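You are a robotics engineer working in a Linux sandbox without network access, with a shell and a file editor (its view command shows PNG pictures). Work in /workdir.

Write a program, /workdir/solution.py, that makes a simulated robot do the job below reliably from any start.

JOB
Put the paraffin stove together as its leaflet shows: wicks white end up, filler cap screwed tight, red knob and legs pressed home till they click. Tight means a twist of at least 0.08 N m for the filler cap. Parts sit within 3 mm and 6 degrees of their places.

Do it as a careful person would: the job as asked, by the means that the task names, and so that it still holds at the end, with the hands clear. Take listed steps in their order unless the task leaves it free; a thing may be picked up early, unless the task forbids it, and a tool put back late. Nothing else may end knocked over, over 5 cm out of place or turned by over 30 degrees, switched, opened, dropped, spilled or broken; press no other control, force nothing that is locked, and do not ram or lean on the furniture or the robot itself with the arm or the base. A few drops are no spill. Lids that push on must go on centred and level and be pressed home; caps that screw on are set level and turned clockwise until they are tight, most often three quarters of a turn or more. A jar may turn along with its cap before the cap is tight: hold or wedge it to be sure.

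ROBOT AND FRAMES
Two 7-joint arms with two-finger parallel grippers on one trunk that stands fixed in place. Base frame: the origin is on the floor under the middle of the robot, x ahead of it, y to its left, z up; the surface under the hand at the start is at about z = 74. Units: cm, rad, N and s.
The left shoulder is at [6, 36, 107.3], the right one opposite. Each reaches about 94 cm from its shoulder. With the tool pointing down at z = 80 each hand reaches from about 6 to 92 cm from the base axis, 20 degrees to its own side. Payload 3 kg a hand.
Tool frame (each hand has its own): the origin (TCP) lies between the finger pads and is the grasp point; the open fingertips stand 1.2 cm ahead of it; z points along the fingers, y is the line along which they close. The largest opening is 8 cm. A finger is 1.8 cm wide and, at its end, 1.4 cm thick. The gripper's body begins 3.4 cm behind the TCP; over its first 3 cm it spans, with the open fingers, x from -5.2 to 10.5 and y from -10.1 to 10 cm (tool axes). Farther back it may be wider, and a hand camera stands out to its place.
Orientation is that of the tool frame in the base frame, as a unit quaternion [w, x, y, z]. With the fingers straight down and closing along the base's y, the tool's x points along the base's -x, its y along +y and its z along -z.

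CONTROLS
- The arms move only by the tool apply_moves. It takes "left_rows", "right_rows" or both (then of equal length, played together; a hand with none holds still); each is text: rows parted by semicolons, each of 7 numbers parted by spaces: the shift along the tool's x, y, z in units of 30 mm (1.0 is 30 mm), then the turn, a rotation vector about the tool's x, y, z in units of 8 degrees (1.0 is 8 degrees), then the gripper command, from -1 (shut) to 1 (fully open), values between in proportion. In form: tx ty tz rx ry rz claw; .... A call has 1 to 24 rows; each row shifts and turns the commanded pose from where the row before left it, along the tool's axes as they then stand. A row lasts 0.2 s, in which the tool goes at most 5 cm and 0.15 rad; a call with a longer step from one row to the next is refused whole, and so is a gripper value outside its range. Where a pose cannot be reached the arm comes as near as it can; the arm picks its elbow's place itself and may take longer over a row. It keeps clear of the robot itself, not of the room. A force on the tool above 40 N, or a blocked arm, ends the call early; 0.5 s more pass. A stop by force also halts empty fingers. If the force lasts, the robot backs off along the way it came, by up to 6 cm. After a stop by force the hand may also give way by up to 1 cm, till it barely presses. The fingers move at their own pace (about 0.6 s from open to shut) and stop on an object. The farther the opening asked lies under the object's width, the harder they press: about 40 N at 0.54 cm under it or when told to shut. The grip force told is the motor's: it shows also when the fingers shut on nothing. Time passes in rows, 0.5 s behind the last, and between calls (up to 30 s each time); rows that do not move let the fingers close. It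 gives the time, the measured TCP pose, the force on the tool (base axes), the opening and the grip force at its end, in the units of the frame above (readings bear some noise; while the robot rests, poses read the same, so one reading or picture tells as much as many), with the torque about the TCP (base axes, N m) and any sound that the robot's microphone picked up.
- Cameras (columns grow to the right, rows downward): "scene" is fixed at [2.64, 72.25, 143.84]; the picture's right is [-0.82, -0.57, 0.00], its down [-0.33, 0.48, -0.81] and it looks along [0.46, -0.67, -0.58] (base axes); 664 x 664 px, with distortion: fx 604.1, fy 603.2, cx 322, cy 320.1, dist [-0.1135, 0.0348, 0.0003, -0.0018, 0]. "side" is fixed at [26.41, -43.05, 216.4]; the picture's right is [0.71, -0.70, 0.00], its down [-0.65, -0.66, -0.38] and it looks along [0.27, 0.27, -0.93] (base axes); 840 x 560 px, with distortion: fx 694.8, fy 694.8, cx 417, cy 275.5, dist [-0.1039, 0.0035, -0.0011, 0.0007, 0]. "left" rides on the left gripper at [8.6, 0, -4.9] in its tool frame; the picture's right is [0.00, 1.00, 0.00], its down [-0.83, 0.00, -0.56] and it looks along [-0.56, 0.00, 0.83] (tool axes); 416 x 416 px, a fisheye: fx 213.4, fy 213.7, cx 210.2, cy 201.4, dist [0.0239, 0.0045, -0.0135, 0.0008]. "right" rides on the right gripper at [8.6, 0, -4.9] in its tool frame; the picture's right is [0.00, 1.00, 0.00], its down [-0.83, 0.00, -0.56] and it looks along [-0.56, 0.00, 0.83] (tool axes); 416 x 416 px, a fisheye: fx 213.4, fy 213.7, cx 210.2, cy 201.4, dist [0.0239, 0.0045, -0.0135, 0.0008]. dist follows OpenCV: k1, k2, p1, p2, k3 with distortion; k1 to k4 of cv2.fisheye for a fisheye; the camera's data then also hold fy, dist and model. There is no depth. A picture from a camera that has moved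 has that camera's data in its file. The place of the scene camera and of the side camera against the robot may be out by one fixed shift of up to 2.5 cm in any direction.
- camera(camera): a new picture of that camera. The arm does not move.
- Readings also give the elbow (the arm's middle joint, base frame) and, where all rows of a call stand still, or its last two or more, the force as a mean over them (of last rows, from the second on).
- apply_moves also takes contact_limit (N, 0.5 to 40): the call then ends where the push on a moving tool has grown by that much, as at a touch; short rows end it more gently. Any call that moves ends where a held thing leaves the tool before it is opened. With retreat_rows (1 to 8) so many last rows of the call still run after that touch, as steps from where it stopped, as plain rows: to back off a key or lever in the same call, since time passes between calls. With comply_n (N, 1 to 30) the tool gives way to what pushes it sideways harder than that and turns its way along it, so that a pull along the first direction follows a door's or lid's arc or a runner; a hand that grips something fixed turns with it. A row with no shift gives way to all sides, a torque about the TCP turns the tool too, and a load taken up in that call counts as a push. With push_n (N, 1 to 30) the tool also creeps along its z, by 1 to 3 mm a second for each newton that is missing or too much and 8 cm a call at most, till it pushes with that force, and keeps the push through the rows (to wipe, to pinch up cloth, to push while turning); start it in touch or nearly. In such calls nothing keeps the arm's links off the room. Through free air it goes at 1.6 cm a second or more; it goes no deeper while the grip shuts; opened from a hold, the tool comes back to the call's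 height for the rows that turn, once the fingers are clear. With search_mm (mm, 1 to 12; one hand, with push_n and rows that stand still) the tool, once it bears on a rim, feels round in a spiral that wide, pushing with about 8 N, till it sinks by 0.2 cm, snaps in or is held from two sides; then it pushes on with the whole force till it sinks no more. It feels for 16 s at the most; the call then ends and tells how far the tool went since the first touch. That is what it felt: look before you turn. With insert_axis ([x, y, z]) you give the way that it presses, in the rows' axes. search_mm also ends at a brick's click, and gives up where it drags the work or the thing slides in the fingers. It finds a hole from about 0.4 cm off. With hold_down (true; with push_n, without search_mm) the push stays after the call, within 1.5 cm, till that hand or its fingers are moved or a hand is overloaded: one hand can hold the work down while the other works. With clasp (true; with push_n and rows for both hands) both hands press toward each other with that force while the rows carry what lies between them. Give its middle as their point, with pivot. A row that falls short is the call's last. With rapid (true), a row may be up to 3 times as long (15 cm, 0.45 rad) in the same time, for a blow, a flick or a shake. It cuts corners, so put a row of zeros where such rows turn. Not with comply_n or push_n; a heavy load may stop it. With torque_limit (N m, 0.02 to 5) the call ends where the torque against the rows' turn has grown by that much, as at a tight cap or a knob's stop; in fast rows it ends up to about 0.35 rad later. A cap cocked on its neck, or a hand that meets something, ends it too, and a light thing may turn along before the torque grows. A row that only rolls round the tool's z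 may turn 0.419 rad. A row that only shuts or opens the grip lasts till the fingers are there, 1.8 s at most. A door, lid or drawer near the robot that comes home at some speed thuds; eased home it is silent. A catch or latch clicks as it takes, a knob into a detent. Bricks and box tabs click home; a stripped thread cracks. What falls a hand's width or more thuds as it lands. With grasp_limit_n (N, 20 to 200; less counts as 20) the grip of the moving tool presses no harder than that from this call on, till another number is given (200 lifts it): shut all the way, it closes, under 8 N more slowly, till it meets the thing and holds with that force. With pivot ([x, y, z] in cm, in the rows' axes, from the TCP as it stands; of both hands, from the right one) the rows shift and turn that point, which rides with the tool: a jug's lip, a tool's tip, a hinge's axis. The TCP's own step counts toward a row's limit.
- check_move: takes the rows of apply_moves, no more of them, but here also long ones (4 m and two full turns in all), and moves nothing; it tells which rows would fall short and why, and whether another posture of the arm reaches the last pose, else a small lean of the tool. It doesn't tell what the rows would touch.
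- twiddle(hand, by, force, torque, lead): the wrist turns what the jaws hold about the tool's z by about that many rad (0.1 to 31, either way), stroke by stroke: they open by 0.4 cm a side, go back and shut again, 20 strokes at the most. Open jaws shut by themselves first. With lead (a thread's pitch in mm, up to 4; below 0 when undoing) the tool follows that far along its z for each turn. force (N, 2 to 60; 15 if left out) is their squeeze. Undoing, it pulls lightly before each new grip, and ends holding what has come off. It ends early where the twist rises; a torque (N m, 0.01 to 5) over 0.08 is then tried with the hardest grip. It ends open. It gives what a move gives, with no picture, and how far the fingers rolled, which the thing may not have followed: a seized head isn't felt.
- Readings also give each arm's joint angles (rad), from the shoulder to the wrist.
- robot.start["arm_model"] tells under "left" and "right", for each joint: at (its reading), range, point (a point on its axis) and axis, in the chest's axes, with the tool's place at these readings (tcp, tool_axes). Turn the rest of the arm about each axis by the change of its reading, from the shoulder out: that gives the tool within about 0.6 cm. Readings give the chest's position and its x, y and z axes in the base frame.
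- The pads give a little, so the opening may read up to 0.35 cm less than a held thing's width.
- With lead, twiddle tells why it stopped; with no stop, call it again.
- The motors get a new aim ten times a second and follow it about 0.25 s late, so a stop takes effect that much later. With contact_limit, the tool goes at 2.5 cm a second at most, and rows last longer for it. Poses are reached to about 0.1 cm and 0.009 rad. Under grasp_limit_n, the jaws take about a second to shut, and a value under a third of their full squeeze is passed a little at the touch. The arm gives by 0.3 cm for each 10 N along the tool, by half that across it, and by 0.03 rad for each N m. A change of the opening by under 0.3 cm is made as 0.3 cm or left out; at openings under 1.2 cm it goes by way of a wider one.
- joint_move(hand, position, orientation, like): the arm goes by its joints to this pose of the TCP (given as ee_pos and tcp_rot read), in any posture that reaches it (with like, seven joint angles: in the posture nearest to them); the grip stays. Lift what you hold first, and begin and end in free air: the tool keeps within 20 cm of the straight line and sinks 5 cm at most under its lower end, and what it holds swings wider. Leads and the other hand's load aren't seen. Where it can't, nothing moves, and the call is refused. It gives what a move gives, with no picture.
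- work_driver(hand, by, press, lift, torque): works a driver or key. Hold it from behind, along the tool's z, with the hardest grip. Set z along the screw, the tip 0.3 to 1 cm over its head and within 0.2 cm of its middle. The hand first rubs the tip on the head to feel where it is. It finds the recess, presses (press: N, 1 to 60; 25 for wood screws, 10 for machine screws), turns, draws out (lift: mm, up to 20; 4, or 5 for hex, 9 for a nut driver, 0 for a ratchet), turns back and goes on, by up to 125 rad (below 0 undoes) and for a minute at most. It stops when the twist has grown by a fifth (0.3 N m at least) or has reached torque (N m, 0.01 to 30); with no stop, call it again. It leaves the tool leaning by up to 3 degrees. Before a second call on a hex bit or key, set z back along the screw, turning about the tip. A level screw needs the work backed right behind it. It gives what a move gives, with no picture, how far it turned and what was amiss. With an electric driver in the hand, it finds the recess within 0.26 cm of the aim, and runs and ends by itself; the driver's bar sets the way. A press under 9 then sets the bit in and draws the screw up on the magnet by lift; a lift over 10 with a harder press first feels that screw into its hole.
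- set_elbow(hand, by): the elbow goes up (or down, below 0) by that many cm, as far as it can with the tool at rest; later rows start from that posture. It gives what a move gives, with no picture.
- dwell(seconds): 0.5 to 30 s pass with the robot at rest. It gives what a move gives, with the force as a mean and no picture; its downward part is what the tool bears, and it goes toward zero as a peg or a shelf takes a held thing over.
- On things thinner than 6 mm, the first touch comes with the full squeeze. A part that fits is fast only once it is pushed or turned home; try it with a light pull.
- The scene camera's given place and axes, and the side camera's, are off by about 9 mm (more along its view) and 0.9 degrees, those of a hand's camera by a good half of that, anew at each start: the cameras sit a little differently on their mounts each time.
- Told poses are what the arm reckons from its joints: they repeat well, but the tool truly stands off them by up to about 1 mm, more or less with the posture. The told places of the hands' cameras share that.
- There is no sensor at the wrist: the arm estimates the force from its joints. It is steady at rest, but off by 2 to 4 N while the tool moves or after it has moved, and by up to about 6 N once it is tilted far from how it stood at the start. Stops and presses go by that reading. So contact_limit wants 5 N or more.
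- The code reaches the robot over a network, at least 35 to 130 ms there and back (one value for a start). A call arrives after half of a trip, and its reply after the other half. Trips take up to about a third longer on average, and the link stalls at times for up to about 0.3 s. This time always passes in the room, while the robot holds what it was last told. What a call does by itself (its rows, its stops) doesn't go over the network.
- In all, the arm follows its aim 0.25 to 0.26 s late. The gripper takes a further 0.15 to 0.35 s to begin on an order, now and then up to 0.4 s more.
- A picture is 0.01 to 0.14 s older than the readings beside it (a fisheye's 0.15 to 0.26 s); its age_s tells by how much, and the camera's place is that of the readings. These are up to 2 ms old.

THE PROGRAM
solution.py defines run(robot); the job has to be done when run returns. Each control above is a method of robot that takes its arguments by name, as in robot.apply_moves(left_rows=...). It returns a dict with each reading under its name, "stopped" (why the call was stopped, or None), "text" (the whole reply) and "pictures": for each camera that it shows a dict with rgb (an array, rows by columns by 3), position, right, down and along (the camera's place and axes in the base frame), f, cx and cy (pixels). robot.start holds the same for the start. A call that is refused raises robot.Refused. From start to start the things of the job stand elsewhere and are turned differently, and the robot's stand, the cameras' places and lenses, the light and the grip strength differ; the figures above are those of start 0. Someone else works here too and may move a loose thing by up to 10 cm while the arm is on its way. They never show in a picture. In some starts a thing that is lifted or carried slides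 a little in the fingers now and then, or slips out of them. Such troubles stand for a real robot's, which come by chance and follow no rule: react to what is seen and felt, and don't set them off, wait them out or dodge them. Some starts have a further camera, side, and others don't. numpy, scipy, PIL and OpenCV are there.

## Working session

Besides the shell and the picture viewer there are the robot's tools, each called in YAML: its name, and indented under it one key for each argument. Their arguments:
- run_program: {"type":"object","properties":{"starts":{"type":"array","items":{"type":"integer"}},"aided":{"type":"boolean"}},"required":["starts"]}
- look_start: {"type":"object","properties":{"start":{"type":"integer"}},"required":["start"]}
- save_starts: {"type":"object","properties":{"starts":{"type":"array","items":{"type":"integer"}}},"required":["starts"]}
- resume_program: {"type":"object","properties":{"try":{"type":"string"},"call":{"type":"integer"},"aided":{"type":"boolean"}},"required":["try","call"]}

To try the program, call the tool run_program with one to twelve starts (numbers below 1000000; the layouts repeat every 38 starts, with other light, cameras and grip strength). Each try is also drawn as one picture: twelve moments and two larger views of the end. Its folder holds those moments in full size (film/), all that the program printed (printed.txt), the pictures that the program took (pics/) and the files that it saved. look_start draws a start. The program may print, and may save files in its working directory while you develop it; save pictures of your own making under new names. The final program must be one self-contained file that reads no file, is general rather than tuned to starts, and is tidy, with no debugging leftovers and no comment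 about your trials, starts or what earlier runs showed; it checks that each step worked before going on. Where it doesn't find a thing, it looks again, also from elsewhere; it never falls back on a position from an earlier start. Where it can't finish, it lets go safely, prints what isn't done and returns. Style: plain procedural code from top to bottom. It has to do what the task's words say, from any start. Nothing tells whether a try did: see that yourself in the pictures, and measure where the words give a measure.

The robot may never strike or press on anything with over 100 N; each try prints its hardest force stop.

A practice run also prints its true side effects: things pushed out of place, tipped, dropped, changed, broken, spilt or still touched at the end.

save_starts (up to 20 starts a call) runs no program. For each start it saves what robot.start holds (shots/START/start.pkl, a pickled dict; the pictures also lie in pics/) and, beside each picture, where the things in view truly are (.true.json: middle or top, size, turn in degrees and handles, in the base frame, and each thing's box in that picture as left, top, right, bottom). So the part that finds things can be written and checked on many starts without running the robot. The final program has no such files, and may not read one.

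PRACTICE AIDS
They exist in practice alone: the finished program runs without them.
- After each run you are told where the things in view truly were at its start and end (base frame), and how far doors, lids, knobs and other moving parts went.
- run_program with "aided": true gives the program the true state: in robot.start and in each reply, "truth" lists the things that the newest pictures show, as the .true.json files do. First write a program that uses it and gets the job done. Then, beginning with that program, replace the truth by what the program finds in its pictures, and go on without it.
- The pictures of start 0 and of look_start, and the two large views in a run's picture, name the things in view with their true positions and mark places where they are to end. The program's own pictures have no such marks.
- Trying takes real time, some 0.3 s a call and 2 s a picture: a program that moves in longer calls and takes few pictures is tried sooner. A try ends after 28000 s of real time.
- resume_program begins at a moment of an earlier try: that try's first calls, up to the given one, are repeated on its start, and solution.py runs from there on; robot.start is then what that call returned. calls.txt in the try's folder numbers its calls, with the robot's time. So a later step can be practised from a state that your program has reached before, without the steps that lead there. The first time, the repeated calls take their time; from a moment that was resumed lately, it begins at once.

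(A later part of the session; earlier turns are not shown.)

View /workdir/pics/r0.png

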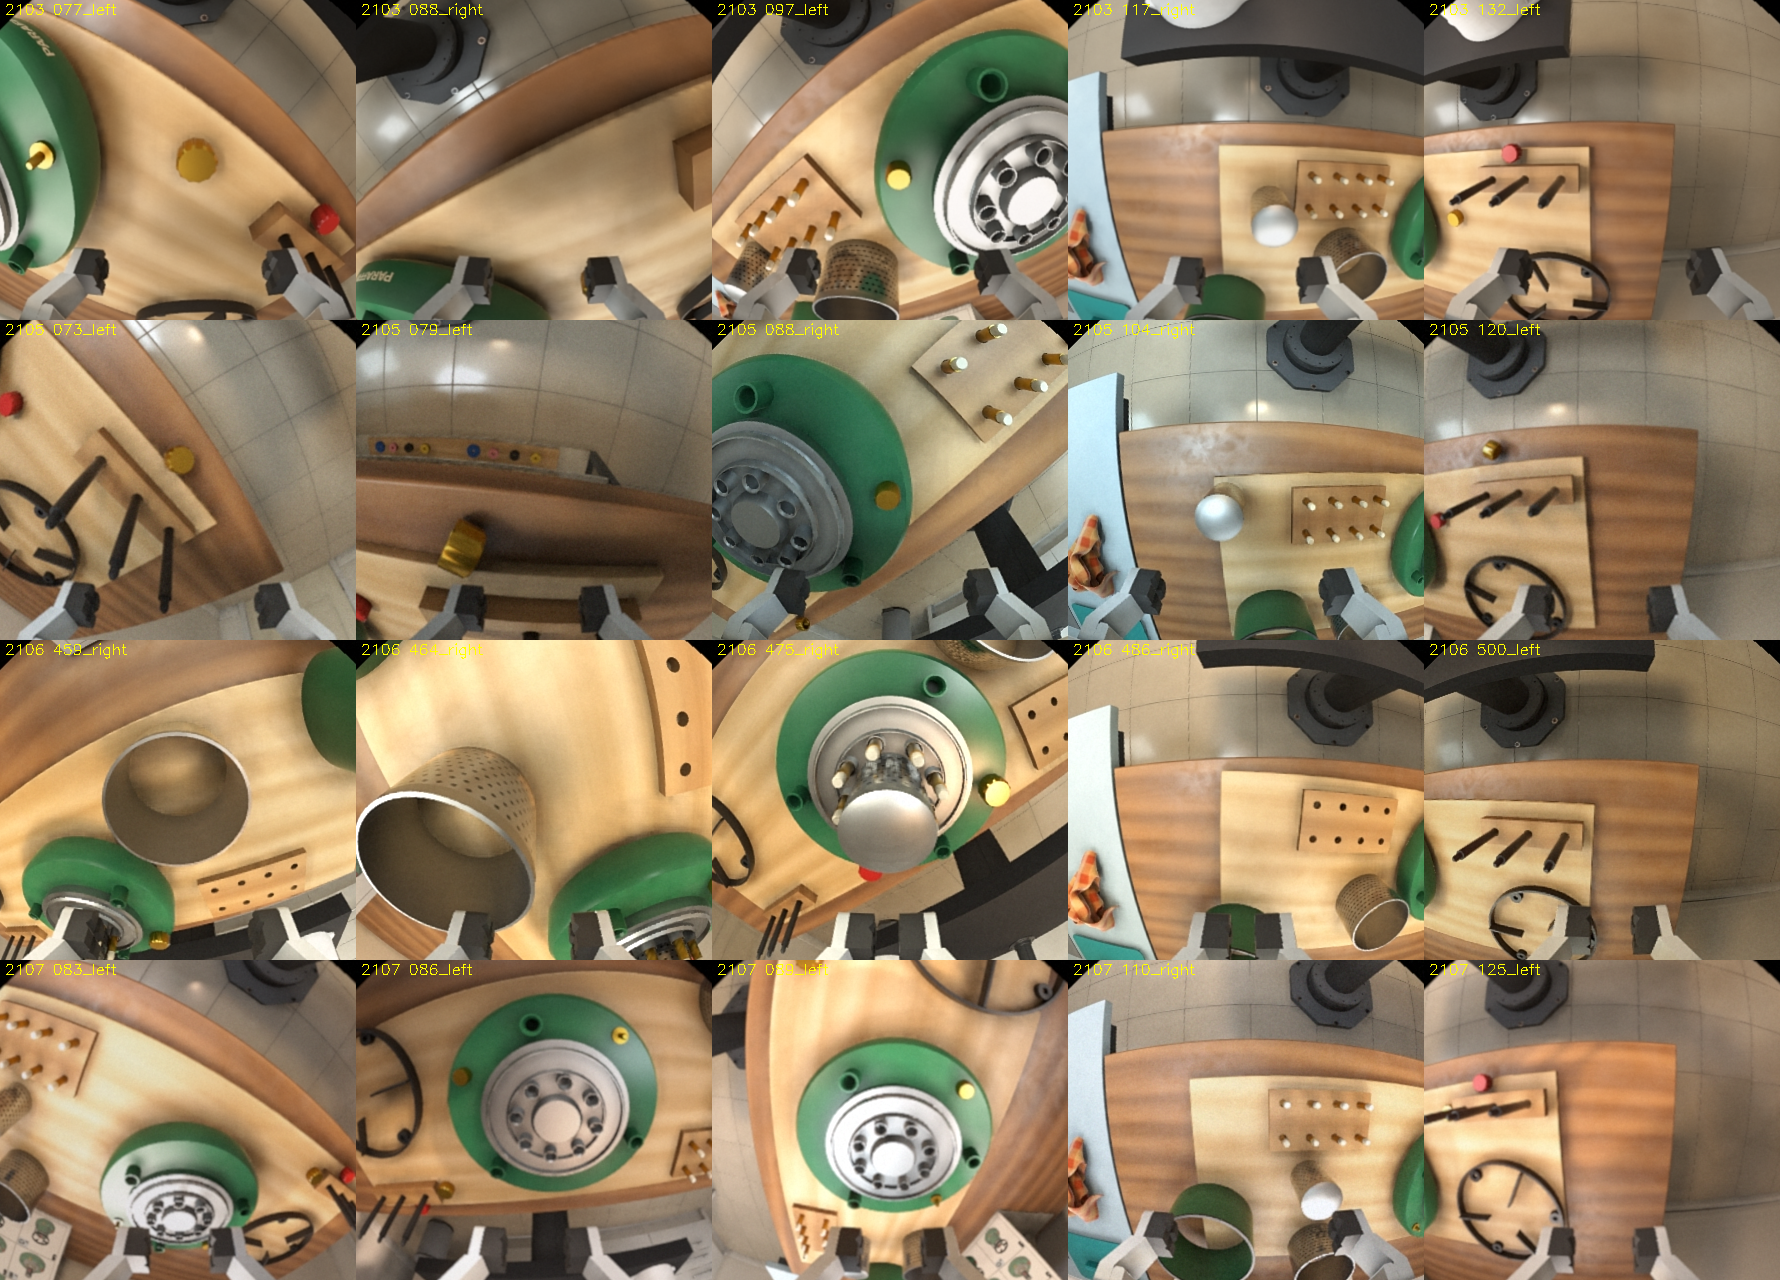

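View /workdir/pics/r1.png

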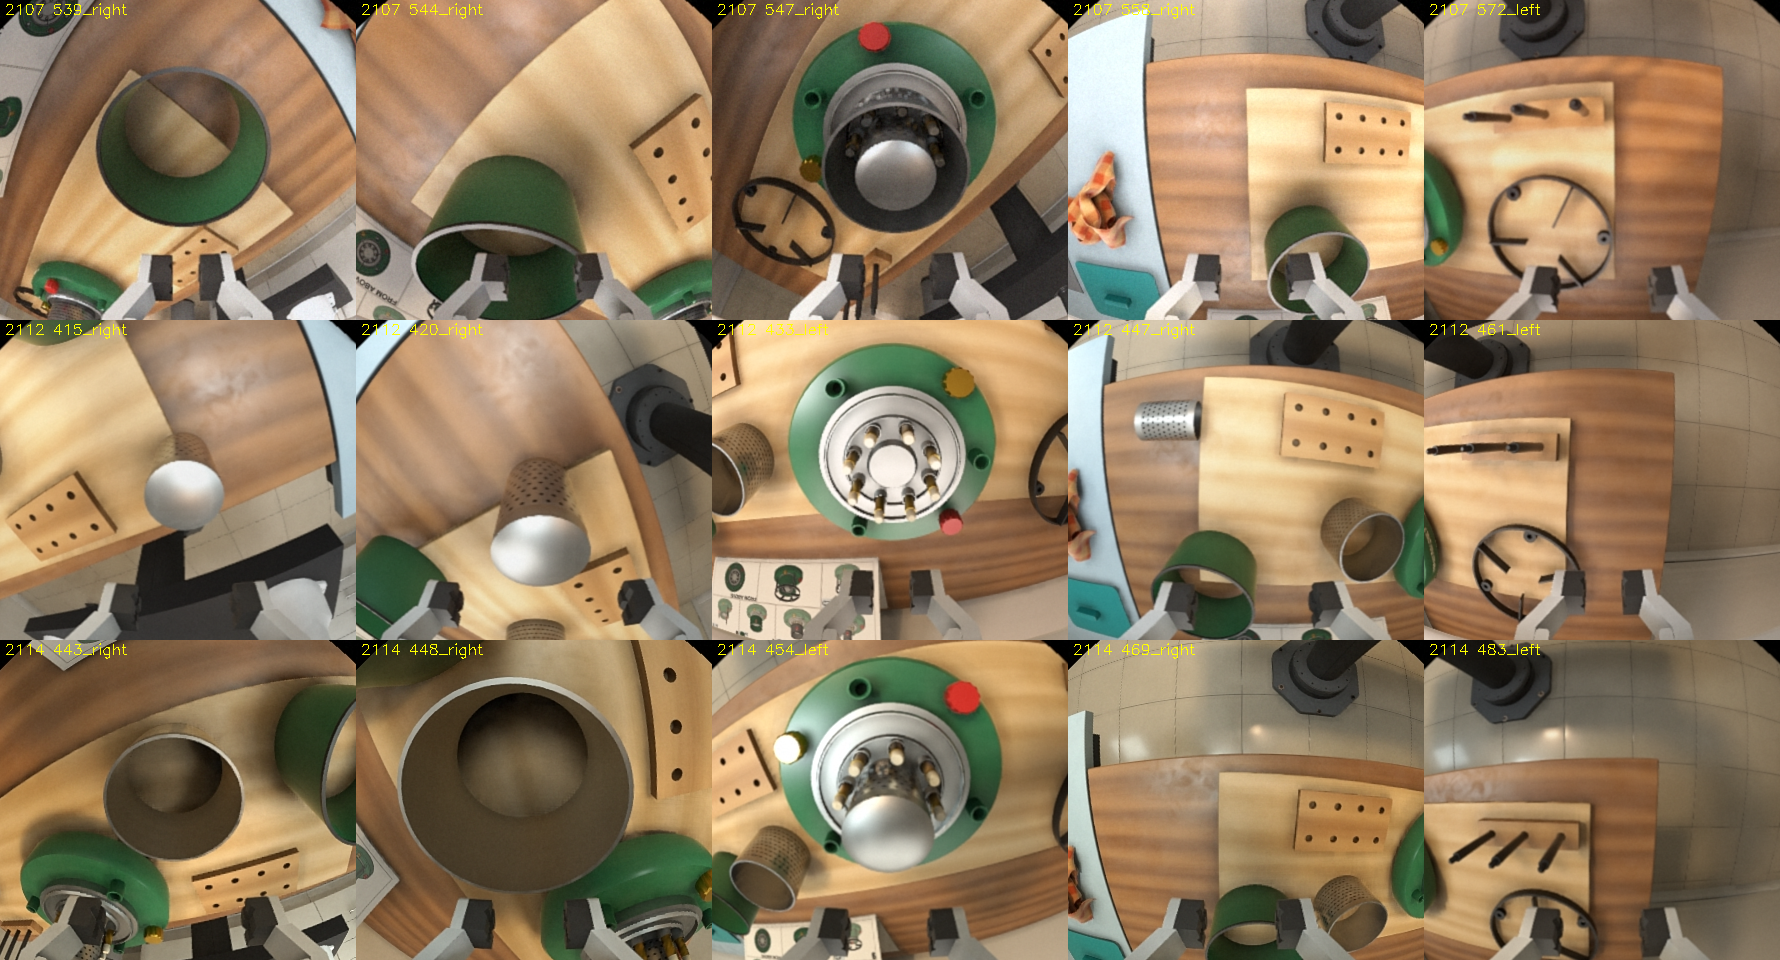

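```bash
cd /workdir; ls runs | tail -5; R=$(ls -d runs/*068* | head -1); echo $R; ls $R | head -20; for s in 2105 2106 2112; do d=$(ls -d $R/*$s* | head -1); echo "== $d"; cat $d/printed.txt | head -30; done; d=$(ls -d $R/*2105* | head -1); sed -n 70,84p $d/calls.txt | cut -c1-260
```

```text
068_start2110
068_start2111
068_start2112
068_start2113
068_start2114
runs/068_start2103
calls.txt
film
film.png
pics
printed.txt
solution.py
== 
== 
== ls: cannot access 'runs/068_start2103/*2105*': No such file or directory
cat: /printed.txt: No such file or directory
ls: cannot access 'runs/068_start2103/*2106*': No such file or directory
cat: /printed.txt: No such file or directory
ls: cannot access 'runs/068_start2103/*2112*': No such file or directory
cat: /printed.txt: No such file or directory
ls: cannot access 'runs/068_start2103/*2105*': No such file or directory
sed: can't read /calls.txt: No such file or directory
```

```bash
cd /workdir; for s in 2103 2105 2106 2107 2112 2114; do d=runs/068_start$s; echo "== $d"; cat $d/printed.txt | head -20; done; echo; sed -n 70,86p runs/068_start2105/calls.txt | cut -c1-240; echo; sed -n 462,474p runs/068_start2106/calls.txt | cut -c1-240; echo; sed -n 418,432p runs/068_start2112/calls.txt | cut -c1-240; for s in $(seq 2103 2114); do cmp runs/068_start$s/solution.py solution.py; done
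```

```text
== runs/068_start2103
Trying again: the filler cap is not where it was
The stove is put together.
== runs/068_start2105
Trying again: the filler cap is not where it was
The stove is put together.
== runs/068_start2106
Trying again: stopped in row 6 (right hand): the held thing left the tool; the commanded pose is now the measured one
The stove is put together.
== runs/068_start2107
Trying again: the heat shield is not where it was
The stove is put together.
== runs/068_start2112
Trying again: stopped in row 7 (right hand): the held thing left the tool; the commanded pose is now the measured one
The stove is put together.
== runs/068_start2114
Trying again: the outer sleeve is not where it was
The stove is put together.

70 163.5 s camera
71 166.9 s apply_moves
72 168.5 s apply_moves
73 168.5 s camera
74 171.9 s apply_moves
75 173.6 s apply_moves
76 173.7 s camera
77 178.2 s apply_moves
78 179.8 s apply_moves
79 179.8 s camera
80 184.7 s apply_moves
81 184.8 s camera
82 187.6 s apply_moves
83 187.7 s camera
84 191.3 s apply_moves
85 191.3 s camera
86 195.0 s apply_moves

462 1010.6 s camera
463 1014.6 s apply_moves
464 1014.7 s camera
465 1015.6 s check_move
466 1017.4 s apply_moves
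467 1021.2 s apply_moves
468 1023.6 s apply_moves
469 1023.7 s camera
470 1024.9 s apply_moves
471 1027.3 s apply_moves
472 1028.8 s apply_moves
473 1030.8 s apply_moves
474 1032.8 s apply_moves

418 888.2 s apply_moves
419 888.3 s camera
420 900.6 s apply_moves
421 904.2 s apply_moves
422 904.2 s camera
423 908.6 s apply_moves
424 908.6 s camera
425 913.0 s apply_moves
426 913.1 s camera
427 918.5 s apply_moves
428 919.8 s apply_moves
429 919.9 s camera
430 924.2 s apply_moves
431 924.3 s camera
432 928.7 s apply_moves
```

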